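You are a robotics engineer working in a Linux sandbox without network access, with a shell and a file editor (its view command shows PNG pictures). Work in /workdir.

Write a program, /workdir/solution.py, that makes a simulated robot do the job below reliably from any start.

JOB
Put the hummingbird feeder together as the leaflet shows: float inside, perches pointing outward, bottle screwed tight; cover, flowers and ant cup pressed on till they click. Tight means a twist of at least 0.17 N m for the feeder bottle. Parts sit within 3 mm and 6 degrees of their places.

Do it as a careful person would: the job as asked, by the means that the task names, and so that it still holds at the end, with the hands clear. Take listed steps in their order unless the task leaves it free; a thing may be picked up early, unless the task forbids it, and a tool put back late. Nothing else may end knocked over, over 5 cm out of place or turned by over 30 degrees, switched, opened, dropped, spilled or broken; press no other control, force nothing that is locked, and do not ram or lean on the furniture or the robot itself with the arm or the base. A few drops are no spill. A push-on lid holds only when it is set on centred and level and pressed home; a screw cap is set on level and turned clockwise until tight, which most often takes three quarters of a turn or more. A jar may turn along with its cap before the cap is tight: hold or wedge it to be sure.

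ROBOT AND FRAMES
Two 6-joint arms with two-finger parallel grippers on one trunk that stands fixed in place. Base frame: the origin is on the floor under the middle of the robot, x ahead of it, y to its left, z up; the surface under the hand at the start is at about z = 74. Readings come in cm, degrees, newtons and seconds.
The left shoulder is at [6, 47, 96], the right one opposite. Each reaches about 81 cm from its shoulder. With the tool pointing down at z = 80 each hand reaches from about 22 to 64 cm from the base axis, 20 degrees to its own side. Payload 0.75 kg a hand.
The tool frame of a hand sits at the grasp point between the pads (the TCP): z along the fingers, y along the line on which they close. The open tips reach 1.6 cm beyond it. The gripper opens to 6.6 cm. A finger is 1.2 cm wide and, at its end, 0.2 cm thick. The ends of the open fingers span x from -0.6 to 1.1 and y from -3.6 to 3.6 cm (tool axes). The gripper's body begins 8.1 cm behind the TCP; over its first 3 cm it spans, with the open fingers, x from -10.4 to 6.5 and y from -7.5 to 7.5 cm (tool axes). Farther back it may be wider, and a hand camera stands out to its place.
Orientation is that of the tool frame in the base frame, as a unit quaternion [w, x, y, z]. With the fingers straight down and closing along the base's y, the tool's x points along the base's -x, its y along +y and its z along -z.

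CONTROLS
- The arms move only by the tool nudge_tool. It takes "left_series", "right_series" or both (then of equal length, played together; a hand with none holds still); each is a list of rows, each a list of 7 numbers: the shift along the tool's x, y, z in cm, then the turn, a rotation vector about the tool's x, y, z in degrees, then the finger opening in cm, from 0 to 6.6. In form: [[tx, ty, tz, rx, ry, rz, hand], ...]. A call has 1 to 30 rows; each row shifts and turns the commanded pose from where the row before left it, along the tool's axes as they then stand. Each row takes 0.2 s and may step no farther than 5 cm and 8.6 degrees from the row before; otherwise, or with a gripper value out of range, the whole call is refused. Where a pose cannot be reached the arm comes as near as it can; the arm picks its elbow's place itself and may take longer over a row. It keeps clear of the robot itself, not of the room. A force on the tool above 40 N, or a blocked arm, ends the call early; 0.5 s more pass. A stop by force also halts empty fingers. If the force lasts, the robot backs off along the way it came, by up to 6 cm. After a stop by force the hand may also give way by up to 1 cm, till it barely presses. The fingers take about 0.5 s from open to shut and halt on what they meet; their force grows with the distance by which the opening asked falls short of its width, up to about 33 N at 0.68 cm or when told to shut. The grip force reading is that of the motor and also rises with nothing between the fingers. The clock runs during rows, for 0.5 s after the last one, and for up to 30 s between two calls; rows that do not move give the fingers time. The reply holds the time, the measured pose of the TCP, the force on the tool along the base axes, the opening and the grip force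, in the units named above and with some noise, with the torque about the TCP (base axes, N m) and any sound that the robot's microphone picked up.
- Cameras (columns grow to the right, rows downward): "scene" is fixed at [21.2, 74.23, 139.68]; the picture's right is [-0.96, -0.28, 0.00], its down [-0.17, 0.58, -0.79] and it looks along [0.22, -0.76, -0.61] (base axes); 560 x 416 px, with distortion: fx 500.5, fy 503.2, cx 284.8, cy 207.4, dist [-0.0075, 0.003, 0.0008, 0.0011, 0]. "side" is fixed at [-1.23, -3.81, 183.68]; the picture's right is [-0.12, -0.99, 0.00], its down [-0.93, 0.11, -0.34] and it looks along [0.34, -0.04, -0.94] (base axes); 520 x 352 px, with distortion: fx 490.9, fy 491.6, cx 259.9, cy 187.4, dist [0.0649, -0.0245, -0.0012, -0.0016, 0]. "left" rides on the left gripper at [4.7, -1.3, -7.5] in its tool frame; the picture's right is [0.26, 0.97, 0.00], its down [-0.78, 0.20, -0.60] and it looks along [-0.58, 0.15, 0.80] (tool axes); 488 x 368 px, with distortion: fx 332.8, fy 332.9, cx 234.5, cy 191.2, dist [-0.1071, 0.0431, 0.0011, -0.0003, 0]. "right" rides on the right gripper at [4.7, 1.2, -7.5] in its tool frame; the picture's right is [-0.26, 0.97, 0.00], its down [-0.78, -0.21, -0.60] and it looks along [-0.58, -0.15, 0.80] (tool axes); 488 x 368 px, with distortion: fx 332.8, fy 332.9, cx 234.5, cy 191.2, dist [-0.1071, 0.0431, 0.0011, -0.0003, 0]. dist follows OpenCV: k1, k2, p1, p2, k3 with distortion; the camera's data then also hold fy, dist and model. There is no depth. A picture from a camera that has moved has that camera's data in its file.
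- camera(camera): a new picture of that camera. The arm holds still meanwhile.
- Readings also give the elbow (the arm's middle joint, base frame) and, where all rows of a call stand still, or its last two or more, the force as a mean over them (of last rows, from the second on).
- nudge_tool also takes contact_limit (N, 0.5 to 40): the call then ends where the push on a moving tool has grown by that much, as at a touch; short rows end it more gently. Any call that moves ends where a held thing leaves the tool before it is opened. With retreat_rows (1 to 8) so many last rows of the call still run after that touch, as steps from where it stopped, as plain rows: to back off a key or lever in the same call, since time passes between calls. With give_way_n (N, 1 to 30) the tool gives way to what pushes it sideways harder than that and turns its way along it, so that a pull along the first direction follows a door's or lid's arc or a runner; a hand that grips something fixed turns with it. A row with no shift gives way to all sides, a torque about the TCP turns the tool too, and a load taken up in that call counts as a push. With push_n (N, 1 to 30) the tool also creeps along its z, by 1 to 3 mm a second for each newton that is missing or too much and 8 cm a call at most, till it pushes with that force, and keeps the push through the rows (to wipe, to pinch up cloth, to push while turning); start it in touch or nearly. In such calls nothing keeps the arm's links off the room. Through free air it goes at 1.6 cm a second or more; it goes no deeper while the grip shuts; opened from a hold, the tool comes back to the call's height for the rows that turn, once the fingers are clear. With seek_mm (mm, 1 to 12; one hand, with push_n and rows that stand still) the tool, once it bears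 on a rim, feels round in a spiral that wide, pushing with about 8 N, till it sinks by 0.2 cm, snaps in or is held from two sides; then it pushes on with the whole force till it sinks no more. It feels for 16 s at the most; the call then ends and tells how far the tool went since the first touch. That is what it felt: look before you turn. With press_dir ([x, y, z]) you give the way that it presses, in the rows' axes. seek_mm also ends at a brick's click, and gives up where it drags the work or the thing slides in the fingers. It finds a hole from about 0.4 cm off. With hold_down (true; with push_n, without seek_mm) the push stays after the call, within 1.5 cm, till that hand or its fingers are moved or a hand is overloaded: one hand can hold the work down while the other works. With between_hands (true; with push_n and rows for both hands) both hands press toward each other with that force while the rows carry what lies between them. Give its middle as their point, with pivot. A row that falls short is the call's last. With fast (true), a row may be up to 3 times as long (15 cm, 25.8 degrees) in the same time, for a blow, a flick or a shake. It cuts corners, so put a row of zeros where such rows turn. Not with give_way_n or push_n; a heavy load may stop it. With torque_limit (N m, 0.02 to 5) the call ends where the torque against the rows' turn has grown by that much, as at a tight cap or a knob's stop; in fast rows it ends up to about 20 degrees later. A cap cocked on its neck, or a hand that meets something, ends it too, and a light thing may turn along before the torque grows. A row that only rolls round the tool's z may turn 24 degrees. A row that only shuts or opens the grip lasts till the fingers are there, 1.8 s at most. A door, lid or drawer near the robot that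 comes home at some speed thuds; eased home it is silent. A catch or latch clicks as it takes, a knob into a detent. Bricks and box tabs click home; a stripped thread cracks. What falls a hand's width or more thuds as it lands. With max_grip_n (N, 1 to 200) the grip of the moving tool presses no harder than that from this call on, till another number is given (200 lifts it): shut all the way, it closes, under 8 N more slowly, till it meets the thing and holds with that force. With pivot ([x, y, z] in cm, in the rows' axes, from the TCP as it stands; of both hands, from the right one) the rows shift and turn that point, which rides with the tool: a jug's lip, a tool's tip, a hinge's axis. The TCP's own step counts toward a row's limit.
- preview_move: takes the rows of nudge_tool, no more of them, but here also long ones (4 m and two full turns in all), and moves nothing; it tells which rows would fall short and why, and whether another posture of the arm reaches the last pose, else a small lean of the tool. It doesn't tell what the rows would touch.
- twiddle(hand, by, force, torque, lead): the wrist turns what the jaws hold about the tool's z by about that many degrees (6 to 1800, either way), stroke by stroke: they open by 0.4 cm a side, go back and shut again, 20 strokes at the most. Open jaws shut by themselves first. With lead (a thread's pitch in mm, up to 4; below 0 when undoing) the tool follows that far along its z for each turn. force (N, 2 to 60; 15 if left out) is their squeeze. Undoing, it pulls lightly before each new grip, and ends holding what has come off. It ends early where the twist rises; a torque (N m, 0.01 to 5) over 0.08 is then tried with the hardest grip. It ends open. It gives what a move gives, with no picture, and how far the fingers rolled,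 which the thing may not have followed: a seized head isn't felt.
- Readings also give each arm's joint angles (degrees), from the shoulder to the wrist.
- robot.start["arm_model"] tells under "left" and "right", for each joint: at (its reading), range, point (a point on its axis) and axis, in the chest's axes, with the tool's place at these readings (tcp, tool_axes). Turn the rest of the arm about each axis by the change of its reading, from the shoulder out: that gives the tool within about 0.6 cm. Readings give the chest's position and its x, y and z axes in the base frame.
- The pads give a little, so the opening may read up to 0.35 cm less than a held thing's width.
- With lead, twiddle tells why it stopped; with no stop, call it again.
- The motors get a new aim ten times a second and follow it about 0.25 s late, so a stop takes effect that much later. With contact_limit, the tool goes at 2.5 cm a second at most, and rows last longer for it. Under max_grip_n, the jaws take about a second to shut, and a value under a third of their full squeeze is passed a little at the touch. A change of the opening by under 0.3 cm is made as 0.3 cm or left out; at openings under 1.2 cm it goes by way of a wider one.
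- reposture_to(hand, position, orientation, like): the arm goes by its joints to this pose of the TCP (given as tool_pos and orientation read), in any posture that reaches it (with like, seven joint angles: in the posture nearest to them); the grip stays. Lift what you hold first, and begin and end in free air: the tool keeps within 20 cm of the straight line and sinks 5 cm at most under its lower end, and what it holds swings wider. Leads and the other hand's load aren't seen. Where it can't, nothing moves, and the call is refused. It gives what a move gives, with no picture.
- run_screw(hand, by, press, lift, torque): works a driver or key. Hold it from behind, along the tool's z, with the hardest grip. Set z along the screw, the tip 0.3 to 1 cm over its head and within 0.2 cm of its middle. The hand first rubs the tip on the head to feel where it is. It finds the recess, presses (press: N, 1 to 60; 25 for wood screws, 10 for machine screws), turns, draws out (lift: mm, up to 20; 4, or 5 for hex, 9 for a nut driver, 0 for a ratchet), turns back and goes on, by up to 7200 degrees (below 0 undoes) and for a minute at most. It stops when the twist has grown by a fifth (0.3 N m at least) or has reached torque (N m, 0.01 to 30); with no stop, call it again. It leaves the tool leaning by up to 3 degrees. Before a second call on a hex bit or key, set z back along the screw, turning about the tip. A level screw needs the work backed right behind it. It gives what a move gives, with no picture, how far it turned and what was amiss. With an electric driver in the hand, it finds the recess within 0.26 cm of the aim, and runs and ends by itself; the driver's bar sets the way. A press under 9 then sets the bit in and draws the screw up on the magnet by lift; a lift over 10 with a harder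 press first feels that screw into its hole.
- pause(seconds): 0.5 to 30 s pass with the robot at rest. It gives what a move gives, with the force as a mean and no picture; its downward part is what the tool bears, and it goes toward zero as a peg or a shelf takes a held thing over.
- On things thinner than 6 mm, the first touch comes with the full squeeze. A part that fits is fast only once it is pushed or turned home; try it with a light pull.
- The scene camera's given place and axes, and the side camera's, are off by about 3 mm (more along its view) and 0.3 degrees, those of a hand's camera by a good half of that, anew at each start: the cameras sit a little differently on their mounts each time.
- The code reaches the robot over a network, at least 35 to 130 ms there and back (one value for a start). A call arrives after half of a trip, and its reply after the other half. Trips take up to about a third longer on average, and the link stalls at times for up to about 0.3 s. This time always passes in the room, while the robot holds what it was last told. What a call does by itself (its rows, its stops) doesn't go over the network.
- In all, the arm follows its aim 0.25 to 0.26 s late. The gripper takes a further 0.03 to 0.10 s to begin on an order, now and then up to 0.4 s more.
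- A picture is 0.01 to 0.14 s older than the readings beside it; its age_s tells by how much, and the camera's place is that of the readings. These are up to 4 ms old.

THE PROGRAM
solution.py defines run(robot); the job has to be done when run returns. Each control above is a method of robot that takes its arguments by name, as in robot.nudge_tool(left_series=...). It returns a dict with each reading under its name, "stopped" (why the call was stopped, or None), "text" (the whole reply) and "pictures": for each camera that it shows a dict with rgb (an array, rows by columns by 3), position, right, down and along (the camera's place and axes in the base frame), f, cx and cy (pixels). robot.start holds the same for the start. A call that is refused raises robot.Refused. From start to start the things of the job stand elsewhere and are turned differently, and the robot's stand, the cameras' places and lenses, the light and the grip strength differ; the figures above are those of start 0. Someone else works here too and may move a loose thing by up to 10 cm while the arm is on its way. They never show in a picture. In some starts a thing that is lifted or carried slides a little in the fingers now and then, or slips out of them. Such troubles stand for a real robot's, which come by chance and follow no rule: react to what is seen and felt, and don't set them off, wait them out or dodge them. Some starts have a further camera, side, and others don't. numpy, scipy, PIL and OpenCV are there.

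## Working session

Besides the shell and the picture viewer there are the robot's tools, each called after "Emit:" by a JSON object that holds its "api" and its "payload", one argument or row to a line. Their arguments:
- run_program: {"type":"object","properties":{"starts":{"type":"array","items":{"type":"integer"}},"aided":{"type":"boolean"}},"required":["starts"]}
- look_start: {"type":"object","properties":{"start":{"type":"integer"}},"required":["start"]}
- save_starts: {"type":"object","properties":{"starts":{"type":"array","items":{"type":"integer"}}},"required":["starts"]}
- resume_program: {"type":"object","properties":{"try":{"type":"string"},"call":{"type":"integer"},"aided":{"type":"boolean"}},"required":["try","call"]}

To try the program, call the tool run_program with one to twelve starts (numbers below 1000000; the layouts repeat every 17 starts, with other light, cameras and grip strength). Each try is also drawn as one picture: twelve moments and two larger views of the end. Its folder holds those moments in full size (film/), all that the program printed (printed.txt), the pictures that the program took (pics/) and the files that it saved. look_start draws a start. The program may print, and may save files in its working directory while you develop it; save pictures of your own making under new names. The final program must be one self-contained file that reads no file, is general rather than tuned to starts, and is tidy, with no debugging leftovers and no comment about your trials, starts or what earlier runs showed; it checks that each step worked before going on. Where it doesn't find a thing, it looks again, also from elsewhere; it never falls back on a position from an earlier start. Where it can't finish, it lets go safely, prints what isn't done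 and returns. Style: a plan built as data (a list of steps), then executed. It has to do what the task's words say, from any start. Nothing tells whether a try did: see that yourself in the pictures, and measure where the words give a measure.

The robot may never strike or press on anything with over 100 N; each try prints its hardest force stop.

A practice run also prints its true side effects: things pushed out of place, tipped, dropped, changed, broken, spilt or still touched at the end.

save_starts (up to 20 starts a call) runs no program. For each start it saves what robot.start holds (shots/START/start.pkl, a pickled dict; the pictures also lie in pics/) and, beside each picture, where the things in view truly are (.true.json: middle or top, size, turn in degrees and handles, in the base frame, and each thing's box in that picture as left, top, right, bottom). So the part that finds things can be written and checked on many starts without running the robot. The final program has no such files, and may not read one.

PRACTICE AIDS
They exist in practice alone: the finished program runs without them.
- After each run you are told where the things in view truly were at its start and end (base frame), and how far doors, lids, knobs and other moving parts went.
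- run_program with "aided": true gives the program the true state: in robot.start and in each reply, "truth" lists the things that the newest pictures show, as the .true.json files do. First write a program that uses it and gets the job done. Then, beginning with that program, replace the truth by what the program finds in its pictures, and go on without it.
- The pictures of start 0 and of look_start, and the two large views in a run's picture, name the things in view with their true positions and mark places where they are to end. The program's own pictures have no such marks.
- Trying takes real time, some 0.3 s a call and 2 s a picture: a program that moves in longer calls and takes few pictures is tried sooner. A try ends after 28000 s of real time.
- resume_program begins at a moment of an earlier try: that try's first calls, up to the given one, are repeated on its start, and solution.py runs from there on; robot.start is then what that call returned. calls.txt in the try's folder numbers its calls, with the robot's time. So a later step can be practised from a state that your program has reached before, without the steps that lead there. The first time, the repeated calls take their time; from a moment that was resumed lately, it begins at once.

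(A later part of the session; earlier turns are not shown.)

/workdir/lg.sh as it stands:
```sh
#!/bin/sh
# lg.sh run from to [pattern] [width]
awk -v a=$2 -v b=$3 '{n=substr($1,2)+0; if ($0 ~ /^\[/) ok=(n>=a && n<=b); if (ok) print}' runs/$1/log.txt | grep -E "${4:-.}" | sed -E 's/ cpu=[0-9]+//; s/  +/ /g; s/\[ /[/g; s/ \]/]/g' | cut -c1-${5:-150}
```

Emit:
{"api": "run_program", "payload": {
  "starts": [187,188,189,190,191,192,193,194,195,196,197,198],
  "aided": true
}}

```text
start 187: the program ran to its end; ended at 1268 s after 973 calls; force stops 0; side effects: none; picture: runs/048_start187/film.png
truly, at the start (base frame, cm): feeder base middle [45.8, -6.9, 75.3], turned -83.0 degrees; feeder float middle [41.9, 9.2, 74.9], turned 128.0 degrees; feeder perch middle [31.2, -39.0, 74.5], turned -101.0 degrees; feeder perch middle [37.9, -20.2, 74.5], turned 6.0 degrees; feeder perch middle [50.9, -55.8, 74.5], turned -142.0 degrees; feeder perch middle [32.6, -3.4, 74.5], turned 55.0 degrees; feeder cover middle [41.9, 23.2, 75.5], turned 104.0 degrees; feeder flower middle [48.9, 35.3, 75.2], turned 138.0 degrees; feeder flower middle [59.0, 25.7, 75.2], turned 126.0 degrees; feeder flower middle [30.3, 4.8, 75.2], turned 102.0 degrees; feeder flower middle [33.2, 12.2, 75.2], turned -74.0 degrees; feeder bottle middle [54.4, -22.3, 80.3], turned -103.0 degrees; ant cup middle [56.1, -32.6, 75.9], turned 24.0 degrees; perch block middle [38.5, -33.0, 74.9], turned -90.0 degrees; bottle block middle [54.4, -22.3, 74.9], turned -103.0 degrees; flower block middle [53.5, 19.0, 74.8], turned -90.0 degrees
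truly, at the end (base frame, cm): feeder base middle [34.9, 10.0, 75.3], turned 130.0 degrees; feeder float middle [34.9, 10.0, 75.3], turned 30.0 degrees; feeder perch middle [29.2, 16.9, 75.8], turned 130.0 degrees; feeder perch middle [41.8, 15.7, 75.8], turned 39.0 degrees; feeder perch middle [40.6, 3.1, 75.8], turned -50.0 degrees; feeder perch middle [28.1, 4.3, 75.8], turned -140.0 degrees; feeder cover middle [34.9, 10.0, 77.5], turned 39.0 degrees; feeder flower middle [37.6, 6.7, 77.5], turned 129.0 degrees; feeder flower middle [31.6, 7.4, 77.5], turned 57.0 degrees; feeder flower middle [38.2, 12.7, 77.5], turned 147.0 degrees; feeder flower middle [32.3, 13.4, 77.5], turned 3.0 degrees; feeder bottle middle [34.9, 10.0, 83.5], turned -157.0 degrees; ant cup middle [34.9, 10.0, 90.8], turned -17.0 degrees; perch block middle [38.5, -33.0, 74.9], turned -90.0 degrees
done

start 188: the program ran to its end; ended at 961 s after 670 calls; force stops 0; side effects: none; picture: runs/048_start188/film.png
truly, at the start (base frame, cm): feeder base middle [44.1, 11.1, 75.3], turned -143.0 degrees; feeder float middle [28.2, 27.6, 74.9], turned 3.0 degrees; feeder perch middle [39.3, -3.4, 74.5], turned 109.0 degrees; feeder perch middle [31.0, -28.9, 74.5], turned -120.0 degrees; feeder perch middle [37.9, -27.2, 74.5], turned 90.0 degrees; feeder perch middle [26.7, -7.1, 74.5], turned 126.0 degrees; feeder cover middle [35.6, 40.7, 75.5], turned 52.0 degrees; feeder flower middle [49.1, 27.0, 75.2], turned 31.0 degrees; feeder flower middle [59.2, 45.8, 75.2], turned -112.0 degrees; feeder flower middle [38.0, 27.4, 75.2], turned 26.0 degrees; feeder flower middle [41.2, 53.0, 75.2], turned -92.0 degrees; feeder bottle middle [54.2, -16.3, 76.6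], turned 53.0 degrees; ant cup middle [41.9, -13.6, 75.9], turned -2.0 degrees; perch block middle [33.5, -13.0, 74.9], turned -90.0 degrees; flower block middle [48.5, 39.0, 74.8], turned -90.0 degrees; bottle block middle [47.5, -6.0, 74.9], turned -90.0 degrees
truly, at the end (base frame, cm): feeder base middle [31.8, 7.2, 75.3], turned 59.0 degrees; feeder float middle [31.9, 7.2, 75.3], turned 150.0 degrees; feeder perch middle [39.5, 2.7, 75.8], turned -31.0 degrees; feeder perch middle [24.2, 11.8, 75.8], turned 150.0 degrees; feeder perch middle [27.3, -0.4, 75.8], turned -121.0 degrees; feeder perch middle [36.4, 14.9, 75.8], turned 59.0 degrees; feeder cover middle [31.8, 7.2, 77.5], turned -121.0 degrees; feeder flower middle [29.6, 3.6, 77.5], turned 132.0 degrees; feeder flower middle [35.5, 5.0, 77.5], turned -103.0 degrees; feeder flower middle [33.9, 11.0, 77.5], turned 167.0 degrees; feeder flower middle [28.1, 9.5, 77.5], turned 59.0 degrees; feeder bottle middle [31.8, 7.2, 83.5], turned 145.0 degrees; ant cup middle [31.8, 7.2, 90.8], turned -69.0 degrees; flower block middle [48.5, 39.0, 74.8], turned -90.0 degrees
done

start 189: the program ran to its end; ended at 932 s after 683 calls; force stops 0; side effects: none; picture: runs/048_start189/film.png
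truly, at the start (base frame, cm): feeder base middle [37.4, 5.3, 75.3], turned -41.0 degrees; feeder float middle [26.9, 22.0, 74.9], turned 103.0 degrees; feeder perch middle [40.2, -13.2, 74.5], turned 153.0 degrees; feeder perch middle [26.5, -42.9, 74.5], turned -131.0 degrees; feeder perch middle [25.3, -23.2, 74.5], turned -164.0 degrees; feeder perch middle [25.5, -16.7, 74.5], turned -143.0 degrees; feeder cover middle [35.4, 36.1, 75.5], turned 20.0 degrees; feeder flower middle [59.1, 37.5, 75.2], turned -178.0 degrees; feeder flower middle [57.1, 33.1, 75.2], turned 2.0 degrees; feeder flower middle [37.0, 49.0, 75.2], turned -70.0 degrees; feeder flower middle [37.4, 22.8, 75.2], turned 157.0 degrees; feeder bottle middle [56.5, -25.8, 76.6], turned 93.0 degrees; ant cup middle [42.2, -25.0, 75.9], turned -108.0 degrees; flower block middle [48.5, 29.0, 74.8], turned -90.0 degrees; perch block middle [33.5, -23.0, 74.9], turned -90.0 degrees; bottle block middle [47.5, -16.0, 74.9], turned -90.0 degrees
truly, at the end (base frame, cm): feeder base middle [30.5, -0.7, 75.3], turned 151.0 degrees; feeder float middle [30.5, -0.7, 75.3], turned -168.0 degrees; feeder perch middle [34.9, 7.1, 75.8], turned 61.0 degrees; feeder perch middle [22.7, 3.7, 75.8], turned 151.0 degrees; feeder perch middle [38.4, -5.0, 75.8], turned -29.0 degrees; feeder cover middle [30.5, -0.7, 77.5], turned -119.0 degrees; feeder flower middle [32.7, 3.0, 77.5], turned -29.0 degrees; feeder flower middle [28.5, -4.5, 77.5], turned -11.0 degrees; feeder flower middle [34.4, -2.8, 77.5], turned -30.0 degrees; feeder flower middle [26.9, 1.5, 77.5], turned 44.0 degrees; feeder bottle middle [30.5, -0.7, 83.5], turned 157.0 degrees; ant cup middle [30.5, -0.7, 90.8], turned -178.0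 degrees; perch block middle [33.5, -23.0, 74.9], turned -90.0 degrees; flower block middle [48.5, 29.0, 74.8], turned -90.0 degrees
done

start 190: the program ran to its end; ended at 1008 s after 699 calls; force stops 0; side effects: none; picture: runs/048_start190/film.png
truly, at the start (base frame, cm): feeder base middle [27.8, 12.6, 75.3], turned 1.0 degrees; feeder float middle [29.3, 37.2, 74.9], turned 129.0 degrees; feeder perch middle [21.7, -19.2, 74.5], turned -53.0 degrees; feeder perch middle [55.5, -17.0, 74.5], turned -7.0 degrees; feeder perch middle [46.9, -27.9, 74.5], turned -38.0 degrees; feeder perch middle [39.5, -28.6, 74.5], turned -76.0 degrees; feeder cover middle [28.5, 48.8, 75.5], turned 169.0 degrees; feeder flower middle [45.6, 24.6, 75.2], turned -152.0 degrees; feeder flower middle [37.1, 34.9, 75.2], turned -82.0 degrees; feeder flower middle [22.1, 24.1, 75.2], turned 88.0 degrees; feeder flower middle [36.0, 24.7, 75.2], turned 11.0 degrees; feeder bottle middle [42.1, -7.7, 80.3], turned -118.0 degrees; ant cup middle [44.5, -17.7, 75.9], turned 115.0 degrees; bottle block middle [42.1, -7.7, 74.9], turned -118.0 degrees; perch block middle [28.5, -13.0, 74.9], turned -90.0 degrees; flower block middle [43.5, 39.0, 74.8], turned -90.0 degrees
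truly, at the end (base frame, cm): feeder base middle [32.6, 11.7, 75.3], turned -128.0 degrees; feeder float middle [32.6, 11.7, 75.3], turned 33.0 degrees; feeder perch middle [38.1, 18.7, 75.8], turned 52.0 degrees; feeder perch middle [39.6, 6.2, 75.8], turned -39.0 degrees; feeder perch middle [25.6, 17.3, 75.8], turned 142.0 degrees; feeder perch middle [27.0, 4.7, 75.8], turned -128.0 degrees; feeder cover middle [32.6, 11.7, 77.5], turned 52.0 degrees; feeder flower middle [36.0, 9.1, 77.5], turned 34.0 degrees; feeder flower middle [35.3, 15.1, 77.5], turned 16.0 degrees; feeder flower middle [29.2, 14.5, 77.5], turned 69.0 degrees; feeder flower middle [30.0, 8.3, 77.5], turned -56.0 degrees; feeder bottle middle [32.6, 11.7, 83.5], turned 159.0 degrees; ant cup middle [32.6, 11.7, 90.8], turned -130.0 degrees; flower block middle [43.5, 39.0, 74.8], turned -90.0 degrees
done

start 191: the program ran to its end; ended at 944 s after 636 calls; force stops 0; side effects: none; picture: runs/048_start191/film.png
truly, at the start (base frame, cm): feeder base middle [43.7, -3.5, 75.3], turned 88.0 degrees; feeder float middle [49.0, 10.8, 74.9], turned -24.0 degrees; feeder perch middle [27.0, 6.6, 74.5], turned -105.0 degrees; feeder perch middle [40.4, -45.3, 74.5], turned 2.0 degrees; feeder perch middle [28.8, -11.8, 74.5], turned 159.0 degrees; feeder perch middle [24.8, -20.8, 74.5], turned 104.0 degrees; feeder cover middle [33.2, 29.7, 75.5], turned -89.0 degrees; feeder flower middle [35.9, 19.2, 75.2], turned 115.0 degrees; feeder flower middle [48.3, 43.5, 75.2], turned 45.0 degrees; feeder flower middle [54.2, 28.2, 75.2], turned -95.0 degrees; feeder flower middle [53.8, 18.9, 75.2], turned -3.0 degrees; feeder bottle middle [43.6, -19.0, 80.3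], turned -65.0 degrees; ant cup middle [41.2, -33.1, 75.9], turned 3.0 degrees; perch block middle [33.5, -28.0, 74.9], turned -90.0 degrees; bottle block middle [43.6, -19.0, 74.9], turned -65.0 degrees; flower block middle [48.5, 24.0, 74.8], turned -90.0 degrees
truly, at the end (base frame, cm): feeder base middle [35.4, -1.6, 75.3], turned 71.0 degrees; feeder float middle [35.4, -1.6, 75.3], turned -84.0 degrees; feeder perch middle [38.3, 6.8, 75.8], turned 71.0 degrees; feeder perch middle [32.5, -10.0, 75.8], turned -109.0 degrees; feeder perch middle [43.8, -4.5, 75.8], turned -19.0 degrees; feeder perch middle [26.9, 1.2, 75.8], turned 161.0 degrees; feeder cover middle [35.4, -1.6, 77.5], turned -18.0 degrees; feeder flower middle [31.2, -0.3, 77.5], turned 126.0 degrees; feeder flower middle [39.5, -3.0, 77.5], turned -18.0 degrees; feeder flower middle [34.0, -5.8, 77.5], turned -108.0 degrees; feeder flower middle [36.7, 2.5, 77.5], turned 91.0 degrees; feeder bottle middle [35.4, -1.6, 83.5], turned 16.0 degrees; ant cup middle [35.4, -1.6, 90.8], turned 56.0 degrees; perch block middle [33.5, -28.0, 74.9], turned -90.0 degrees
done

start 192: the program ran to its end; ended at 1097 s after 805 calls; force stops 0; side effects: none; picture: runs/048_start192/film.png
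truly, at the start (base frame, cm): feeder base middle [52.9, 8.3, 75.3], turned -172.0 degrees; feeder float middle [41.6, 22.5, 74.9], turned -140.0 degrees; feeder perch middle [64.0, -17.1, 74.5], turned 114.0 degrees; feeder perch middle [57.1, -21.2, 74.5], turned 124.0 degrees; feeder perch middle [38.3, 0.5, 74.5], turned 70.0 degrees; feeder perch middle [47.6, -35.5, 74.5], turned -55.0 degrees; feeder cover middle [44.6, 41.2, 75.5], turned 76.0 degrees; feeder flower middle [35.1, 12.9, 75.2], turned 157.0 degrees; feeder flower middle [59.1, 22.1, 75.2], turned -22.0 degrees; feeder flower middle [63.9, 41.1, 75.2], turned 82.0 degrees; feeder flower middle [49.4, 25.3, 75.2], turned 13.0 degrees; feeder bottle middle [58.4, -9.1, 80.3], turned -84.0 degrees; ant cup middle [57.8, -34.9, 75.9], turned -175.0 degrees; perch block middle [43.5, -18.0, 74.9], turned -90.0 degrees; flower block middle [58.5, 34.0, 74.8], turned -90.0 degrees; bottle block middle [58.4, -9.1, 74.9], turned -84.0 degrees
truly, at the end (base frame, cm): feeder base middle [48.1, 54.4, 75.3], turned 179.0 degrees; feeder float middle [48.2, 54.4, 75.3], turned 87.0 degrees; feeder perch middle [57.1, 54.2, 75.8], turned -1.0 degrees; feeder perch middle [47.9, 45.5, 75.8], turned -92.0 degrees; feeder perch middle [48.3, 63.3, 75.8], turned 89.0 degrees; feeder perch middle [39.2, 54.6, 75.8], turned 179.0 degrees; feeder cover middle [48.1, 54.4, 77.5], turned -91.0 degrees; feeder flower middle [43.8, 54.3, 77.5], turned -108.0 degrees; feeder flower middle [52.4, 54.3, 77.5], turned 161.0 degrees; feeder flower middle [48.0, 50.1, 77.5], turned 179.0 degrees; feeder flower middle [48.1, 58.7, 77.5], turned 162.0 degrees; feeder bottle middle [48.1, 54.4, 83.5], turned 165.0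 degrees; ant cup middle [48.1, 54.4, 90.8], turned -167.0 degrees; flower block middle [58.5, 34.0, 74.8], turned -90.0 degrees
done

start 193: the program ran to its end; ended at 985 s after 773 calls; force stops 0; side effects: none; picture: runs/048_start193/film.png
truly, at the start (base frame, cm): feeder base middle [35.4, -2.6, 75.3], turned -44.0 degrees; feeder float middle [28.2, 24.0, 74.9], turned -13.0 degrees; feeder perch middle [57.5, -25.1, 74.5], turned 6.0 degrees; feeder perch middle [33.6, -45.9, 74.5], turned -98.0 degrees; feeder perch middle [26.7, -18.7, 74.5], turned 174.0 degrees; feeder perch middle [25.7, -40.5, 74.5], turned -120.0 degrees; feeder cover middle [34.7, 36.8, 75.5], turned -164.0 degrees; feeder flower middle [46.2, 37.9, 75.2], turned 45.0 degrees; feeder flower middle [37.6, 14.0, 75.2], turned -71.0 degrees; feeder flower middle [51.7, 11.7, 75.2], turned -112.0 degrees; feeder flower middle [51.8, 3.9, 75.2], turned 110.0 degrees; feeder bottle middle [62.3, -37.2, 76.6], turned -41.0 degrees; ant cup middle [63.9, -27.1, 75.9], turned -175.0 degrees; flower block middle [48.5, 24.0, 74.8], turned -90.0 degrees; perch block middle [33.5, -28.0, 74.9], turned -90.0 degrees; bottle block middle [47.5, -21.0, 74.9], turned -90.0 degrees
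truly, at the end (base frame, cm): feeder base middle [34.9, -2.5, 75.3], turned -50.0 degrees; feeder float middle [34.8, -2.5, 75.3], turned -95.0 degrees; feeder perch middle [28.0, -8.2, 75.8], turned -140.0 degrees; feeder perch middle [29.2, 4.4, 75.8], turned 130.0 degrees; feeder perch middle [40.5, -9.3, 75.8], turned -51.0 degrees; feeder perch middle [41.7, 3.2, 75.8], turned 40.0 degrees; feeder cover middle [34.9, -2.5, 77.5], turned -51.0 degrees; feeder flower middle [31.5, -5.1, 77.5], turned 58.0 degrees; feeder flower middle [32.2, 0.8, 77.5], turned -51.0 degrees; feeder flower middle [38.1, 0.2, 77.5], turned 165.0 degrees; feeder flower middle [37.5, -5.8, 77.5], turned 94.0 degrees; feeder bottle middle [34.9, -2.5, 83.5], turned -29.0 degrees; ant cup middle [34.9, -2.5, 90.8], turned 121.0 degrees; perch block middle [33.5, -28.0, 74.9], turned -90.0 degrees
done

start 194: the program ran to its end; ended at 949 s after 687 calls; force stops 0; side effects: none; picture: runs/048_start194/film.png
truly, at the start (base frame, cm): feeder base middle [46.5, 9.0, 75.3], turned -90.0 degrees; feeder float middle [44.8, 22.1, 74.9], turned 121.0 degrees; feeder perch middle [58.8, 2.5, 74.5], turned 80.0 degrees; feeder perch middle [30.5, 7.1, 74.5], turned 154.0 degrees; feeder perch middle [40.9, -34.8, 74.5], turned 0.0 degrees; feeder perch middle [31.4, -10.5, 74.5], turned 81.0 degrees; feeder cover middle [38.6, 41.4, 75.5], turned -123.0 degrees; feeder flower middle [62.3, 41.3, 75.2], turned 26.0 degrees; feeder flower middle [31.6, 24.5, 75.2], turned -2.0 degrees; feeder flower middle [55.0, 22.3, 75.2], turned -41.0 degrees; feeder flower middle [58.8, 29.8, 75.2], turned -77.0 degrees; feeder bottle middle [70.4, -25.6, 76.6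], turned -1.0 degrees; ant cup middle [50.5, -22.3, 75.9], turned 107.0 degrees; flower block middle [53.5, 34.0, 74.8], turned -90.0 degrees; perch block middle [38.5, -18.0, 74.9], turned -90.0 degrees; bottle block middle [52.5, -11.0, 74.9], turned -90.0 degrees
truly, at the end (base frame, cm): feeder base middle [55.2, -43.3, 75.3], turned 120.0 degrees; feeder float middle [55.2, -43.3, 75.3], turned 93.0 degrees; feeder perch middle [47.5, -47.8, 75.8], turned -150.0 degrees; feeder perch middle [59.7, -51.0, 75.8], turned -59.0 degrees; feeder perch middle [50.7, -35.6, 75.8], turned 120.0 degrees; feeder perch middle [62.9, -38.8, 75.8], turned 31.0 degrees; feeder cover middle [55.2, -43.3, 77.5], turned 30.0 degrees; feeder flower middle [52.9, -39.6, 77.5], turned -130.0 degrees; feeder flower middle [57.4, -47.0, 77.5], turned 13.0 degrees; feeder flower middle [58.9, -41.1, 77.5], turned 46.0 degrees; feeder flower middle [51.4, -45.5, 77.5], turned -150.0 degrees; feeder bottle middle [55.2, -43.3, 83.5], turned -80.0 degrees; ant cup middle [55.2, -43.3, 90.8], turned -107.0 degrees; flower block middle [53.5, 34.0, 74.8], turned -90.0 degrees
done

start 195: the program ran to its end; ended at 1132 s after 863 calls; force stops 0; side effects: none; picture: runs/048_start195/film.png
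truly, at the start (base frame, cm): feeder base middle [41.1, 2.2, 75.3], turned 107.0 degrees; feeder float middle [45.8, 16.4, 74.9], turned 2.0 degrees; feeder perch middle [56.7, 11.2, 74.5], turned 68.0 degrees; feeder perch middle [29.5, -17.9, 75.5], turned -52.0 degrees; feeder perch middle [40.1, -40.4, 74.5], turned 15.0 degrees; feeder perch middle [55.7, -24.3, 74.5], turned 150.0 degrees; feeder cover middle [34.9, 30.4, 75.5], turned -85.0 degrees; feeder flower middle [33.7, 18.0, 75.2], turned 107.0 degrees; feeder flower middle [35.7, 43.8, 75.2], turned -4.0 degrees; feeder flower middle [44.9, 35.3, 75.2], turned -63.0 degrees; feeder flower middle [63.8, 43.9, 75.2], turned -117.0 degrees; feeder bottle middle [57.5, -4.9, 76.6], turned 70.0 degrees; ant cup middle [59.2, -34.1, 75.9], turned 161.0 degrees; perch block middle [36.4, -22.7, 74.9], turned -89.0 degrees; bottle block middle [52.5, -16.0, 74.9], turned -90.0 degrees; flower block middle [53.5, 29.0, 74.8], turned -90.0 degrees
truly, at the end (base frame, cm): feeder base middle [36.0, 3.2, 75.3], turned -49.0 degrees; feeder float middle [36.0, 3.3, 75.3], turned 44.0 degrees; feeder perch middle [42.8, 9.1, 75.8], turned 41.0 degrees; feeder perch middle [30.2, 10.0, 75.8], turned 131.0 degrees; feeder perch middle [41.9, -3.4, 75.8], turned -48.0 degrees; feeder perch middle [29.3, -2.6, 75.8], turned -139.0 degrees; feeder cover middle [36.0, 3.2, 77.5], turned -139.0 degrees; feeder flower middle [39.3, 6.1, 77.5], turned 6.0 degrees; feeder flower middle [33.2, 6.5, 77.5], turned 6.0 degrees; feeder flower middle [32.8, 0.3, 77.5], turned -103.0 degrees; feeder flower middle [38.9, -0.1, 77.5], turned -85.0 degrees; feeder bottle middle [36.0, 3.2, 83.5], turned 128.0 degrees; ant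 cup middle [36.0, 3.2, 90.8], turned -125.0 degrees; perch block middle [36.4, -22.7, 74.9], turned -89.0 degrees; flower block middle [53.5, 29.0, 74.8], turned -90.0 degrees
done

start 196: the program ran to its end; ended at 914 s after 640 calls; force stops 0; side effects: none; picture: runs/048_start196/film.png
truly, at the start (base frame, cm): feeder base middle [40.2, 19.8, 75.3], turned -92.0 degrees; feeder float middle [46.2, 61.9, 74.9], turned 80.0 degrees; feeder perch middle [58.2, -9.3, 74.5], turned 98.0 degrees; feeder perch middle [27.6, -11.6, 75.3], turned -17.0 degrees; feeder perch middle [27.0, 5.0, 74.5], turned -91.0 degrees; feeder perch middle [40.7, -11.3, 74.5], turned 139.0 degrees; feeder cover middle [38.0, 50.1, 75.5], turned -177.0 degrees; feeder flower middle [33.2, 36.1, 75.2], turned -61.0 degrees; feeder flower middle [63.0, 45.2, 75.2], turned -115.0 degrees; feeder flower middle [27.4, 18.2, 75.2], turned 38.0 degrees; feeder flower middle [52.5, 24.9, 75.2], turned 61.0 degrees; feeder bottle middle [44.1, 0.8, 80.3], turned -74.0 degrees; ant cup middle [51.5, -15.8, 75.9], turned 176.0 degrees; perch block middle [31.2, -9.6, 74.9], turned -105.0 degrees; bottle block middle [44.1, 0.8, 74.9], turned -74.0 degrees; flower block middle [48.5, 44.0, 74.8], turned -90.0 degrees
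truly, at the end (base frame, cm): feeder base middle [40.8, 19.8, 75.3], turned -93.0 degrees; feeder float middle [40.7, 19.8, 75.3], turned -85.0 degrees; feeder perch middle [31.9, 20.2, 75.8], turned 177.0 degrees; feeder perch middle [49.6, 19.4, 75.8], turned -2.0 degrees; feeder perch middle [40.4, 10.9, 75.8], turned -93.0 degrees; feeder perch middle [41.2, 28.7, 75.8], turned 88.0 degrees; feeder cover middle [40.8, 19.8, 77.5], turned 88.0 degrees; feeder flower middle [40.7, 15.5, 77.5], turned 16.0 degrees; feeder flower middle [40.9, 24.0, 77.5], turned -164.0 degrees; feeder flower middle [45.1, 19.5, 77.5], turned -93.0 degrees; feeder flower middle [36.5, 20.0, 77.5], turned 69.0 degrees; feeder bottle middle [40.8, 19.8, 83.5], turned 36.0 degrees; ant cup middle [40.8, 19.8, 90.8], turned -47.0 degrees; flower block middle [48.5, 44.0, 74.8], turned -90.0 degrees
done

start 197: the program ran to its end; ended at 908 s after 701 calls; force stops 0; side effects: none; picture: runs/048_start197/film.png
truly, at the start (base frame, cm): feeder base middle [44.2, -4.1, 75.3], turned -91.0 degrees; feeder float middle [52.8, 8.8, 74.9], turned 21.0 degrees; feeder perch middle [30.0, 0.2, 74.5], turned 140.0 degrees; feeder perch middle [53.0, -34.7, 74.5], turned 176.0 degrees; feeder perch middle [60.9, -28.0, 74.5], turned 8.0 degrees; feeder perch middle [46.1, -37.1, 74.5], turned -135.0 degrees; feeder cover middle [39.6, 32.8, 75.5], turned 80.0 degrees; feeder flower middle [58.8, 23.8, 75.2], turned 168.0 degrees; feeder flower middle [58.1, 0.2, 75.2], turned -172.0 degrees; feeder flower middle [64.5, 24.3, 75.2], turned 159.0 degrees; feeder flower middle [58.2, -10.1, 75.2], turned -51.0 degrees; feeder bottle middle [47.5, -48.3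, 76.6], turned -141.0 degrees; ant cup middle [70.5, -27.6, 75.9], turned 24.0 degrees; perch block middle [38.5, -28.0, 74.9], turned -90.0 degrees; bottle block middle [52.5, -21.0, 74.9], turned -90.0 degrees; flower block middle [53.5, 24.0, 74.8], turned -90.0 degrees
truly, at the end (base frame, cm): feeder base middle [40.7, -8.1, 75.3], turned -93.0 degrees; feeder float middle [40.7, -8.2, 75.3], turned -15.0 degrees; feeder perch middle [49.7, -8.5, 75.8], turned -3.0 degrees; feeder perch middle [41.1, 0.8, 75.8], turned 88.0 degrees; feeder perch middle [31.9, -7.7, 75.8], turned 177.0 degrees; feeder perch middle [40.3, -17.0, 75.8], turned -93.0 degrees; feeder cover middle [40.7, -8.1, 77.5], turned -2.0 degrees; feeder flower middle [40.9, -3.7, 77.5], turned 106.0 degrees; feeder flower middle [45.0, -8.3, 77.5], turned -145.0 degrees; feeder flower middle [36.4, -7.9, 77.5], turned 124.0 degrees; feeder flower middle [40.7, -12.4, 77.5], turned -2.0 degrees; feeder bottle middle [40.7, -8.1, 83.5], turned 135.0 degrees; ant cup middle [40.7, -8.1, 90.8], turned 115.0 degrees; perch block middle [38.5, -28.0, 74.9], turned -90.0 degrees
done

start 198: the program ran to its end; ended at 922 s after 657 calls; force stops 0; side effects: none; picture: runs/048_start198/film.png
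truly, at the start (base frame, cm): feeder base middle [39.2, 1.9, 75.3], turned -136.0 degrees; feeder float middle [36.4, 26.9, 74.9], turned -102.0 degrees; feeder perch middle [38.1, -23.6, 75.3], turned 166.0 degrees; feeder perch middle [60.3, -17.8, 74.5], turned 157.0 degrees; feeder perch middle [36.0, -40.1, 74.5], turned -83.0 degrees; feeder perch middle [53.8, -27.1, 74.5], turned -89.0 degrees; feeder cover middle [32.6, 43.5, 75.5], turned -149.0 degrees; feeder flower middle [26.3, 23.4, 75.2], turned 151.0 degrees; feeder flower middle [57.3, 41.4, 75.2], turned -146.0 degrees; feeder flower middle [24.1, 3.4, 75.2], turned 174.0 degrees; feeder flower middle [37.9, 18.8, 75.2], turned -107.0 degrees; feeder bottle middle [46.1, -15.5, 80.3], turned -90.0 degrees; ant cup middle [45.6, -27.5, 75.9], turned 105.0 degrees; flower block middle [48.5, 29.0, 74.8], turned -90.0 degrees; perch block middle [33.8, -22.8, 74.9], turned -100.0 degrees; feeder leaflet middle [65.3, 8.3, 87.3], turned -90.0 degrees
truly, at the end (base frame, cm): feeder base middle [47.5, -38.8, 75.3], turned 175.0 degrees; feeder float middle [47.6, -38.8, 75.3], turned 44.0 degrees; feeder perch middle [56.4, -39.7, 75.8], turned -5.0 degrees; feeder perch middle [38.6, -38.0, 75.8], turned 175.0 degrees; feeder perch middle [48.3, -29.9, 75.8], turned 85.0 degrees; feeder perch middle [46.7, -47.7, 75.8], turned -95.0 degrees; feeder cover middle [47.5, -38.8, 77.5], turned 174.0 degrees; feeder flower middle [51.8, -39.3, 77.5], turned 49.0 degrees; feeder flower middle [47.0, -43.1, 77.5], turned 174.0 degrees; feeder flower middle [43.3, -38.4, 77.5], turned -7.0 degrees; feeder flower middle [47.9, -34.6, 77.5], turned -133.0 degrees; feeder bottle middle [47.5, -38.8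, 83.5], turned -122.0 degrees; ant cup middle [47.5, -38.8, 90.8], turned -157.0 degrees; flower block middle [48.5, 29.0, 74.8], turned -90.0 degrees; perch block middle [33.8, -22.8, 74.9], turned -100.0 degrees
done
```

```bash
cd /workdir; grep -H PRINT runs/048_*/log.txt | cut -c1-200; grep -h "sits" runs/048_start189/log.txt | cut -c1-200; grep -c SINK runs/048_*/log.txt | tr '\n' ' '
```

```text
runs/048_start194/log.txt:[307 t=399 cpu=41] PRINT   the fingers missed the flower
[105 t=164 cpu=14] sits float True [ 0.  0.  0.  0. -0.  0.] share 0.91 pts 129 ERR [ 1.   0.2 -0. ] tilt 0/0
[339 t=480 cpu=59] sits perch True [ 0.  0.  0. -0.  0. -0.] share 0.90 pts 106 ERR [0.9 0.2 0. ] tilt 0/0
[397 t=548 cpu=65] sits perch True [0. 0. 0. 0. 0. 0.] share 0.96 pts 113 ERR [ 1.   0.1 -0. ] tilt 0/0
[449 t=607 cpu=69] sits perch True [ 0.  0.  0. -0. -0.  0.] share 0.92 pts 123 ERR [1.  0.3 0.1] tilt 0/0
[508 t=676 cpu=74] sits perch True [ 0.  0.  0. -0.  0.  0.] share 0.87 pts 68 ERR [0.9 0.2 0.1] tilt 0/0
[545 t=731 cpu=82] sits bottle True [ 0.  0.  0. -0. -0.  0.] share 0.82 pts 112 ERR [ 1.2  0.1 -0. ] tilt 0/0
[677 t=921 cpu=88] sits perch True [ 0.  0.  0.  0.  0. -0.] share 0.69 pts 22 ERR [1.1 0.3 0.1] tilt 0/0
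[678 t=921 cpu=89] sits perch None [ 0.  0.  0. -0. -0.  0.] share 0.97 pts 64 ERR [1.2 0.1 0.1] tilt 0/0
[680 t=924 cpu=89] sits perch True [ 0.  0.  0. -0.  0.  0.] share 0.73 pts 66 ERR [1.  0.1 0.1] tilt 0/0
[681 t=924 cpu=89] sits perch True [0. 0. 0. 0. 0. 0.] share 0.83 pts 40 ERR [0.9 0.1 0.1] tilt 0/0
[682 t=924 cpu=89] sits perch True [ 0.  0.  0. -0. -0. -0.] share 0.65 pts 33 ERR [0.9 0.2 0.1] tilt 0/0
runs/048_start187/log.txt:38 runs/048_start188/log.txt:14 runs/048_start189/log.txt:15 runs/048_start190/log.txt:13 runs/048_start191/log.txt:13 runs/048_start192/log.txt:21 runs/048_start193/log.txt:24 runs/048_start194/log.txt:17 runs/048_start195/log.txt:28 runs/048_start196/log.txt:13 runs/048_start197/log.txt:21 runs/048_start198/log.txt:17 
```

View /workdir/runs/048_start189/film.png

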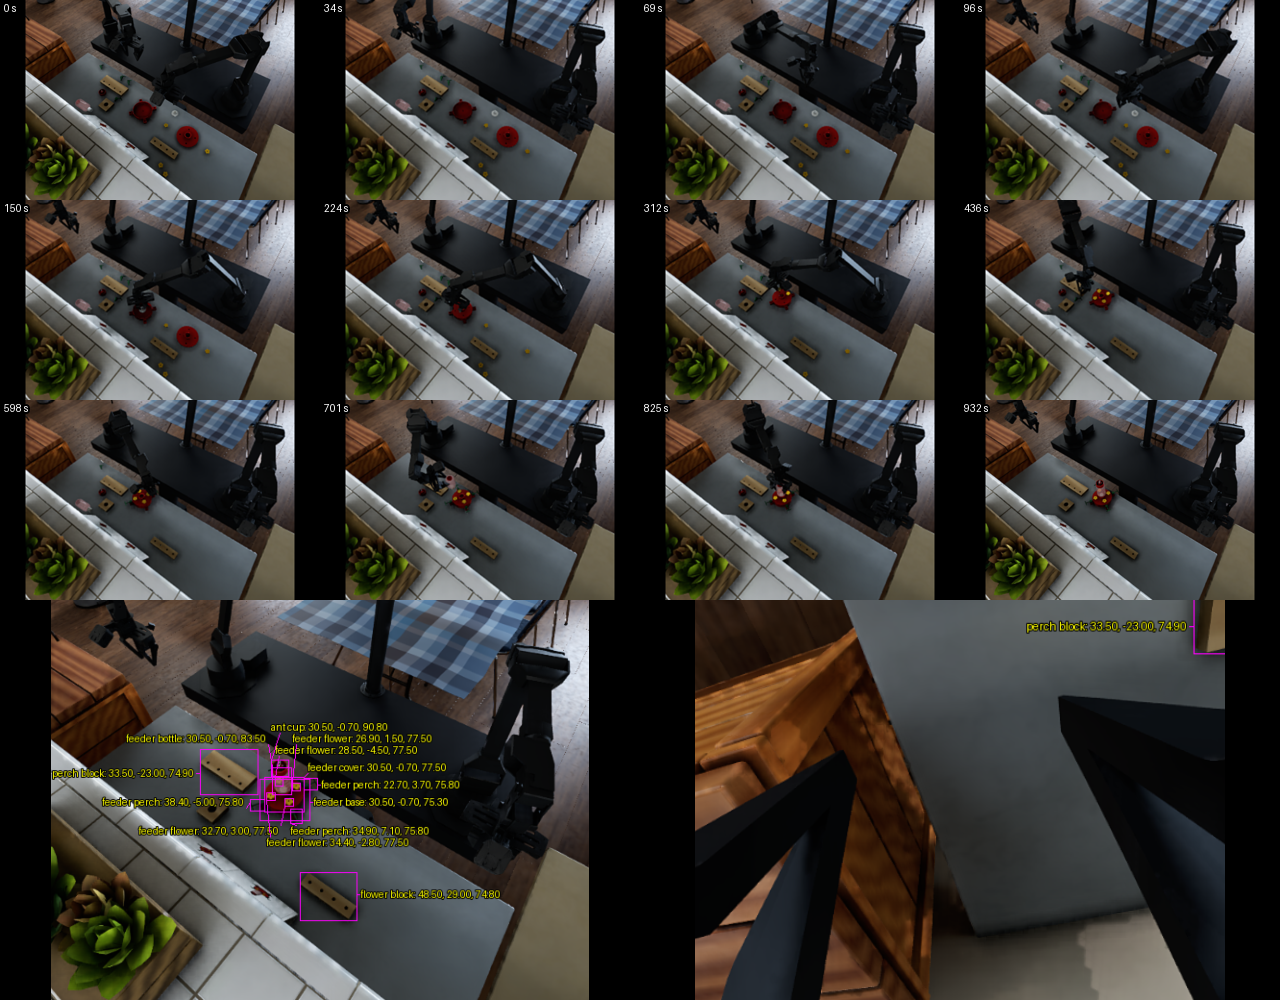

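```bash
cd /workdir && ./lg.sh 048_start187 100 1000 "STEP|MOVE|PRINT|SINK" 95 | sed 's/ snapped//; s/ t=[0-9]*//' | awk '{ if ($2=="SINK") printf "%s(%s) ", $3,$4; else print "\n" $0 }' | grep -v '^$' | cut -c1-220; ./lg.sh 048_start194 285 320 "STEP|MOVE|PRINT|locate|grip" 190
```

```text
0.14(0) 
[107] STEP 2 press the cover on
[107] MOVE next_move 3.6 cover left w 3.9 tilts 30 30 from [42.11 23.65 75.53] up [0. 0. 
-0.34(1) 
[153] STEP 3 stand the feeder where the flowers reach it
[153] MOVE better_site -10.1 feeder left w 3.9 tilts 30 30 from [46.94 -7.59 76.61] up [0
[172] STEP 4 press flower 1 on
[172] MOVE next_move 0.2 flower left w 2.48 tilts 0 0 from [33.47 12.08 75.23] up [-0. -0
-0.09(1) 
[209] STEP 5 press flower 2 on
[209] MOVE next_move 0.2 flower left w 2.48 tilts 0 0 from [49.24 35.99 75.23] up [0. 0. 
-0.20(1) 
[244] STEP 6 press flower 3 on
[244] MOVE next_move 0.3 flower left w 2.48 tilts 0 0 from [59.66 26.05 75.23] up [0. 0. 
-0.08(1) 
[278] STEP 7 press flower 4 on
[278] MOVE next_move 0.2 flower left w 2.48 tilts 0 0 from [30.57 4.62 75.23] up [-0. 0. 
-0.05(1) 
[314] STEP 8 stand the feeder where the other parts reach it
[314] MOVE better_site -26.9 feeder left w 3.9 tilts 0 0 from [39.83 24.52 76.49] up [0. 
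[333] STEP 9 set perch 1 in, pointing outward
[333] MOVE next_move 1.8 perch left w 1.3 tilts 28 10 from [33.37 -3.64 74.56] up [-0.61 
1.26(0) 1.33(0) 1.35(0) 1.34(0) 1.32(0) 1.34(0) 1.33(0) 1.33(0) 1.32(0) 1.29(0) -0.23(0) 
[472] STEP 10 set perch 2 in, pointing outward
[472] MOVE next_move 6.0 perch right w 1.3 tilts 2 2 from [38.75 -20.37 74.56] up [-0.61 
[494] MOVE next_move 1.9 perch left w 1.3 tilts 28 10 from [34.16 -10.34 74.58] up [-0.62
1.44(0) -0.07(0) 
[543] STEP 11 set perch 3 in, pointing outward
[543] MOVE next_move 6.7 perch right w 1.3 tilts 2 2 from [31.87 -39.12 74.56] up [-0.61 
[566] MOVE next_move 1.9 perch left w 1.3 tilts 28 10 from [36.28 -6.55 74.38] up [-0.62 
1.37(0) 1.28(0) 1.35(0) 1.29(0) 1.37(0) 1.61(0) 1.36(0) 1.36(0) -0.10(0) 
[687] STEP 12 set perch 4 in, pointing outward
[687] MOVE next_move 7.3 perch right w 1.3 tilts 2 2 from [51.47 -55.78 74.56] up [-0.61 
[711] MOVE next_move 2.1 perch left w 1.3 tilts 28 10 from [36.42 -6.44 74.53] up [-0.61 
1.27(0) 1.32(0) 1.26(0) 1.32(0) 1.23(0) 1.33(0) 1.30(0) 0.53(0) 
[819] STEP 13 stand the feeder where the bottle can be screwed in
[819] MOVE better_site -5.5 feeder left w 3.9 tilts 7 8 from [35.15 9.03 76.24] up [-0. 
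[819] STEP 14 set the bottle into the neck
[819] MOVE next_move 0.8 bottle right w 5.2 tilts 15 15 from [55.01 -22.47 81.11] up [0.
-0.11(0) 
[846] STEP 15 screw the bottle tight
[908] STEP 16 press the ant cup on
[914] MOVE next_move 6.3 ant cup right w 4.6 tilts 22 20 from [56.96 -32.81 74.93] up [0
-0.01(1) 
[963] STEP 17 check the perches
[972] STEP 18 check that the catches have held
[972] STEP 19 take the hands away
[296 t=384] STEP 7 press flower 4 on
[296 t=384] MOVE next_move 0.4 flower left w 2.48 tilts 7 8 from [61.81 41.5 75.23] up [-0. 0. 1.] to [46.17 4.76 76.28] 
[298 t=389] locate flower 0.9722850250430004 [-0.07 0.01 -0.06 0.24 -0.1 3.94] score 0.97 share 0.99 pts 96 ERR [-0.6 0.2 -0.] tilt 0/0
[301 t=391] locate flower 0 [0. 0. 0. 0. 0. -0.] score 0.43 share 0.45 pts 95 ERR [-1.2 8. 0.4] tilt 0/68
[301 t=391] locate flower 0.9715528914727283 [0.02 -0. -0.04 0.16 -0.14 -0.11] score 0.97 share 0.99 pts 96 ERR [-1.1 8. 0.3] tilt 0/68
[303 t=395] grip left 0.0 [-4.2 0. 0.8] 20.9
[307 t=399] PRINT the fingers missed the flower
[309 t=400] locate flower 0.9446478873239437 [1.67 -8.44 0.4 -86.2 32.41 133.79] score 0.94 share 1.00 pts 69 ERR [-0.5 0.1 -0.1] tilt 68/68
[311 t=404] locate flower 0.880756605538251 [0.02 0.12 0.08 0.09 0.3 0.76] score 0.88 share 0.87 pts 145 ERR [-0.5 0.2 0.] tilt 68/68
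[311 t=404] MOVE next_move 7.8 flower left w 2.54 tilts 30 38 from [62.36 33.72 74.81] up [-0.75 0.54 0.38] to [46.17 4.76 76.28] 
[314 t=415] locate flower 0.9189136597078637 [0.03 -0. -0.07 0.32 0.46 0.55] score 0.92 share 0.95 pts 89 ERR [-0.5 0.2 -0.1] tilt 67/68
[317 t=417] locate flower 0.8990368410207468 [0. 0.01 -0.09 0.55 0.49 -0.21] score 0.90 share 0.91 pts 191 ERR [-0.5 0.2 -0.1] tilt 66/68
[319 t=419] grip left 2.38 [-2.6 0.3 0.8] 27.8
```

```bash
cd /workdir && for r in 195 193; do ./lg.sh 048_start$r 100 1000 "STEP|PRINT|SINK" 95 | sed 's/ snapped//; s/ t=[0-9]*//' | awk '{ if ($2=="SINK") printf "%s ", $3; else printf "\n%s %s %s %s %s: ", $1,$4,$5,$6,$7 }' | cut -c1-220; done
```

```text
0.16 
[109] press the cover on: 0.07 
[150] stand the feeder where: 
[168] press flower 1 on: -0.04 
[199] press flower 2 on: -0.15 
[236] press flower 3 on: -0.04 
[275] press flower 4 on: -0.02 
[314] stand the feeder where: 
[314] set perch 1 in,: -0.04 
[354] set perch 2 in,: -0.13 
[385] set perch 3 in,: -0.03 
[446] set perch 4 in,: -0.09 
[525] stand the feeder where: 
[525] set the bottle into: 0.87 0.92 1.00 0.91 0.99 0.87 0.92 0.92 0.91 0.90 0.91 0.90 0.94 0.92 0.88 0.92 -0.14 
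[735] screw the bottle tight: 
[799] press the ant cup: 0.05 
[854] check the perches : 
[862] check that the catches: 
[862] take the hands away: 
0.11 
[109] press the cover on: 0.03 
[143] stand the feeder where: 
[143] press flower 1 on: 0.87 0.87 -0.02 
[198] press flower 2 on: 0.65 0.63 0.63 -0.25 
[266] press flower 3 on: -0.02 
[300] press flower 4 on: 0.71 0.69 0.69 0.70 0.56 0.68 0.69 -0.19 
[417] stand the feeder where: 
[417] set perch 1 in,: 0.11 
[446] set perch 2 in,: 0.06 
[504] set perch 3 in,: 0.11 
[556] set perch 4 in,: 0.02 
[611] stand the feeder where: 
[611] set the bottle into: 0.05 
[641] screw the bottle tight: 
[703] press the ant cup: 0.11 
[766] check the perches : 
[772] check that the catches: 
[772] take the hands away: 
```

```bash
cd /workdir && ./lg.sh 048_start187 333 819 "STEP|measure|locate feeder|sits" 175 | sed 's/ t=[0-9]*//; s/locate feeder 0\.[0-9]* /F /'; ./lg.sh 048_start195 525 735 "measure|locate feeder|sits" 175 | sed 's/ t=[0-9]*//; s/locate feeder 0\.[0-9]* /F /'
```

```text
[333] F [0.07 0.54 -0.06 -0.03 -0.25 0.15] score 0.91 share 0.86 pts 303 ERR [0.5 -0.2 -0.1] tilt 0/0
[333] STEP 9 set perch 1 in, pointing outward
[342] measure_held perch 0.97/185 [0.27 -0.27 0.13 0.76 -1.25 -0.13] ERR [0.4 -0.1 -0.2] tilt 37/38
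[344] measure_held perch 0.87/169 [0.04 0.04 -0.05 0.39 -0.12 0.31] ERR [-0.1 -0.2 -0.1] tilt 2/2
[344] F [-0.5 -0.09 0.1 0.05 0.18 -0.07] score 0.86 share 0.80 pts 183 ERR [-0. -0.2 0.] tilt 0/0
[347] measure_held perch 0.95/183 [0.01 0.03 -0.01 -0.69 0.31 -0.2] ERR [-0.1 -0.1 -0.2] tilt 1/1
[347] locate feeder 0 [0. 0. -0.04 -0.02 0.08 0.] score 1.00 share 1.00 pts 21 ERR [-0. -0.2 0.] tilt 0/0
[429] measure_held perch 0.93/180 [-0.01 -0.04 -0.02 0.41 -0.12 0.26] ERR [-0.1 -0.1 -0.1] tilt 6/6
[429] F [0.04 0.21 -0.11 -0.03 -0.19 -0.01] score 0.94 share 0.91 pts 189 ERR [0. -0. -0.1] tilt 0/0
[432] measure_held perch 0.94/184 [0.01 0.02 -0. -0.01 0.28 -0.13] ERR [-0.2 -0.2 -0.2] tilt 0/0
[432] locate feeder 0 [0. 0. 0.11 0.03 0.19 -0.] score 0.95 share 0.94 pts 30 ERR [0. -0. 0.] tilt 0/0
[472] F [-0.05 -0.2 -0.07 0.29 -0.08 0.1] score 0.88 share 0.78 pts 100 ERR [-0. -0.2 -0.1] tilt 0/0
[472] sits perch True [0. 0. 0. -0. 0. 0.] share 0.92 pts 120 ERR [-0.1 -0.2 -0.1] tilt 0/0
[472] STEP 10 set perch 2 in, pointing outward
[482] measure_held perch 0.98/49 [0.04 -0.05 0.04 0.17 0.86 0.48] ERR [0.7 -0.2 0.] tilt 38/38
[484] measure_held perch 0.96/54 [0.05 -0.07 -0.06 -0.31 -0.46 -0.6] ERR [0.6 -0.3 0.2] tilt 38/38
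[504] measure_held perch 0.98/188 [0.14 0.23 0.15 0.35 -0.15 -0.] ERR [0.3 0.1 -0.3] tilt 37/37
[506] measure_held perch 0.94/180 [0.01 0.01 -0.02 -0.04 -0.34 0.01] ERR [0.4 -0.2 0.1] tilt 7/7
[506] F [0.54 0.12 0.03 -0.34 -0.02 -0.15] score 0.92 share 0.89 pts 208 ERR [0.5 -0.1 -0.] tilt 0/0
[509] measure_held perch 0.94/181 [-0. -0.03 -0. 0.01 -0.19 -0.05] ERR [0.4 -0.2 -0.] tilt 0/2
[509] locate feeder 0 [0. 0. 0.04 0.05 0.1 -0.] score 0.98 share 0.97 pts 35 ERR [0.5 -0.1 0.] tilt 0/0
[543] F [-0.07 -0. -0.09 -0.03 -0.02 0.58] score 0.88 share 0.80 pts 113 ERR [0.4 -0.1 -0.1] tilt 0/0
[543] sits perch True [0. 0. 0. -0. -0. -0.] share 0.89 pts 129 ERR [0.4 -0.2 -0.1] tilt 0/0
[543] STEP 11 set perch 3 in, pointing outward
[554] measure_held perch 0.99/168 [0. 0. 0.05 -0.05 -0.06 0.01] ERR [0.6 -0.1 0.1] tilt 38/37
[556] measure_held perch 0.99/168 [0.04 0.03 0.02 0.05 -0.08 0.03] ERR [0.7 -0.3 0.] tilt 38/37
[577] measure_held perch 0.72/138 [0.31 0.16 0.03 11.35 -0.2 -0.51] ERR [0.2 0.4 -0.1] tilt 25/37
[579] measure_held perch 0.98/185 [0.11 0.06 -0.09 -4.55 -10.04 0.01] ERR [0.2 -0.2 -0.] tilt 12/12
[579] F [-0.27 0.04 0.1 0.01 -0.1 -0.21] score 0.91 share 0.89 pts 180 ERR [0.2 -0.1 0.] tilt 0/0
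[582] measure_held perch 0.95/179 [0.05 0. 0.06 0.47 0.65 -0.1] ERR [0.1 -0.1 -0.1] tilt 1/0
[582] locate feeder 0 [0. 0. -0.01 0.01 0.11 -0.] score 0.97 share 0.96 pts 24 ERR [0.2 -0.1 0.] tilt 0/0
[664] measure_held perch 0.95/183 [-0.01 -0.01 0.03 0.09 -0.71 0.7] ERR [0.2 -0. 0.] tilt 4/4
[664] F [0.21 -0.06 0.08 0.01 -0.09 0.14] score 0.92 share 0.88 pts 176 ERR [0.2 -0. 0.1] tilt 0/0
[667] measure_held perch 0.93/178 [0.03 -0.01 0.02 0.04 0.02 -0.15] ERR [0.2 -0. -0.1] tilt 0/1
[667] locate feeder 0 [0. 0. -0.08 -0.01 0.09 -0.] score 0.98 share 1.00 pts 37 ERR [0.2 -0. 0.] tilt 0/0
[687] F [0.07 0.03 0.04 -0.1 -0.17 0.38] score 0.87 share 0.78 pts 107 ERR [0.2 -0. 0.] tilt 0/0
[687] sits perch True [0. 0. 0. -0. -0. -0.] share 0.93 pts 124 ERR [0.2 -0.1 0.] tilt 0/0
[687] STEP 12 set perch 4 in, pointing outward
[698] measure_held perch 0.91/53 [0.04 -0.07 0.04 0.09 0.58 -0.85] ERR [0.7 -0.1 -0.1] tilt 39/38
[701] measure_held perch 1.00/54 [0.05 0. 0.06 -0.17 0.5 0.23] ERR [0.7 -0.3 -0.] tilt 38/37
[721] measure_held perch 0.37/63 [0.02 0.04 -0.03 0.58 -0.7 -0.93] ERR [-0.2 -0. -0.2] tilt 37/37
[723] measure_held perch 0.37/64 [-0.07 -0.02 -0.1 -0.16 -0.26 -0.27] ERR [0.3 -0. -0.1] tilt 2/1
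[723] F [-0.07 -0.32 -0.02 0.13 0.09 -0.36] score 0.88 share 0.81 pts 170 ERR [0.2 -0.3 0.] tilt 0/0
[726] measure_held perch 0.65/122 [-0.04 -0.36 0.11 -4.76 -11.09 -0.42] ERR [0.3 -0.3 0.3] tilt 12/1
[726] locate feeder 0 [0. 0. -0.02 -0.03 0.08 -0.] score 0.97 share 0.98 pts 44 ERR [0.2 -0.3 0.] tilt 0/0
[819] F [-0.23 0.16 -0.27 0.02 -0.09 0.72] score 0.92 share 0.89 pts 132 ERR [0. -0.2 -0.3] tilt 0/0
[819] sits perch True [0. 0. 0. -0. -0. 0.] share 0.86 pts 117 ERR [0.1 -0.2 -0.2] tilt 0/0
[819] STEP 13 stand the feeder where the bottle can be screwed in
[819] STEP 14 set the bottle into the neck
[525] F [-0.01 0.05 0.04 -0.05 -0.13 -1.79] score 0.89 share 0.80 pts 109 ERR [-0.6 -0. 0.] tilt 0/0
[525] sits perch True [0. 0. 0. -0. -0. -0.] share 0.88 pts 93 ERR [-0.5 0.1 0.] tilt 0/0
[535] measure_held bottle 0.63/175 [-0.03 0.15 0.05 -0.1 -0.18 0.92] ERR [-0.4 0.2 0.2] tilt 88/90
[538] measure_held bottle 0.49/120 [0.03 0.07 0.03 2.06 1.44 0.13] ERR [-0.2 -0.2 -0.] tilt 6/4
[538] F [0.21 -0.04 -0.02 0.13 0.13 -0.12] score 0.89 share 0.79 pts 57 ERR [-0.4 -0.1 0.] tilt 0/0
[541] measure_held bottle 0.43/123 [-0.13 0.03 -0.01 0.13 -0.01 0.22] ERR [-0.4 -0.2 -0.] tilt 0/5
[541] locate feeder 0 [0. 0. -0.02 -0.07 0. -0.] score 0.00 share 0.00 pts 0 ERR [-0.4 -0.1 0.] tilt 0/0
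[628] measure_held bottle 0.38/92 [-0.02 -0.03 -0.09 -2.41 -0.98 0.45] ERR [-0.6 0.3 -0.1] tilt 15/17
[628] F [-0.05 -0.08 -0.01 0.1 0.02 0.13] score 0.82 share 0.65 pts 50 ERR [-0.5 -0.2 -0.] tilt 0/0
[631] measure_held bottle 0.55/153 [0.39 -0.4 0.09 -1.27 -1.57 -0.06] ERR [-0.5 -0. -0.1] tilt 2/7
[631] locate feeder 0 [0. 0. 0.01 -0.1 -0.02 -0.] score 0.00 share 0.00 pts 0 ERR [-0.5 -0.2 0.] tilt 0/0
[713] measure_held bottle 0.58/145 [0.63 -1.13 0.17 -7.78 -4.72 -1.37] ERR [-0.5 0. 0.] tilt 13/13
[713] F [0.06 0.1 0.01 0.08 0.04 0.14] score 0.92 share 0.85 pts 58 ERR [-0.4 -0.1 0.] tilt 0/0
[716] measure_held bottle 0.66/178 [-0.02 -0.01 -0.01 0. 0.44 -0.05] ERR [-0.5 -0.1 -0.1] tilt 0/1
[716] locate feeder 0 [0. 0. -0.01 -0.08 -0.04 -0.] score 0.00 share 0.00 pts 0 ERR [-0.4 -0.1 0.] tilt 0/0
[733] locate feeder 0 [0. 0. 0. 0. 0. -0.] score 0.00 share 0.00 pts 0 ERR [-0.3 -0.1 0.] tilt 0/0
[735] F [-0.13 0.11 0.03 -0.01 0.02 0.73] score 0.96 share 0.96 pts 131 ERR [-0.4 0. 0.] tilt 0/0
[735] sits bottle True [0. 0. 0. -0. 0. -0.] share 0.88 pts 114 ERR [-0.4 0. 0.] tilt 0/0
```

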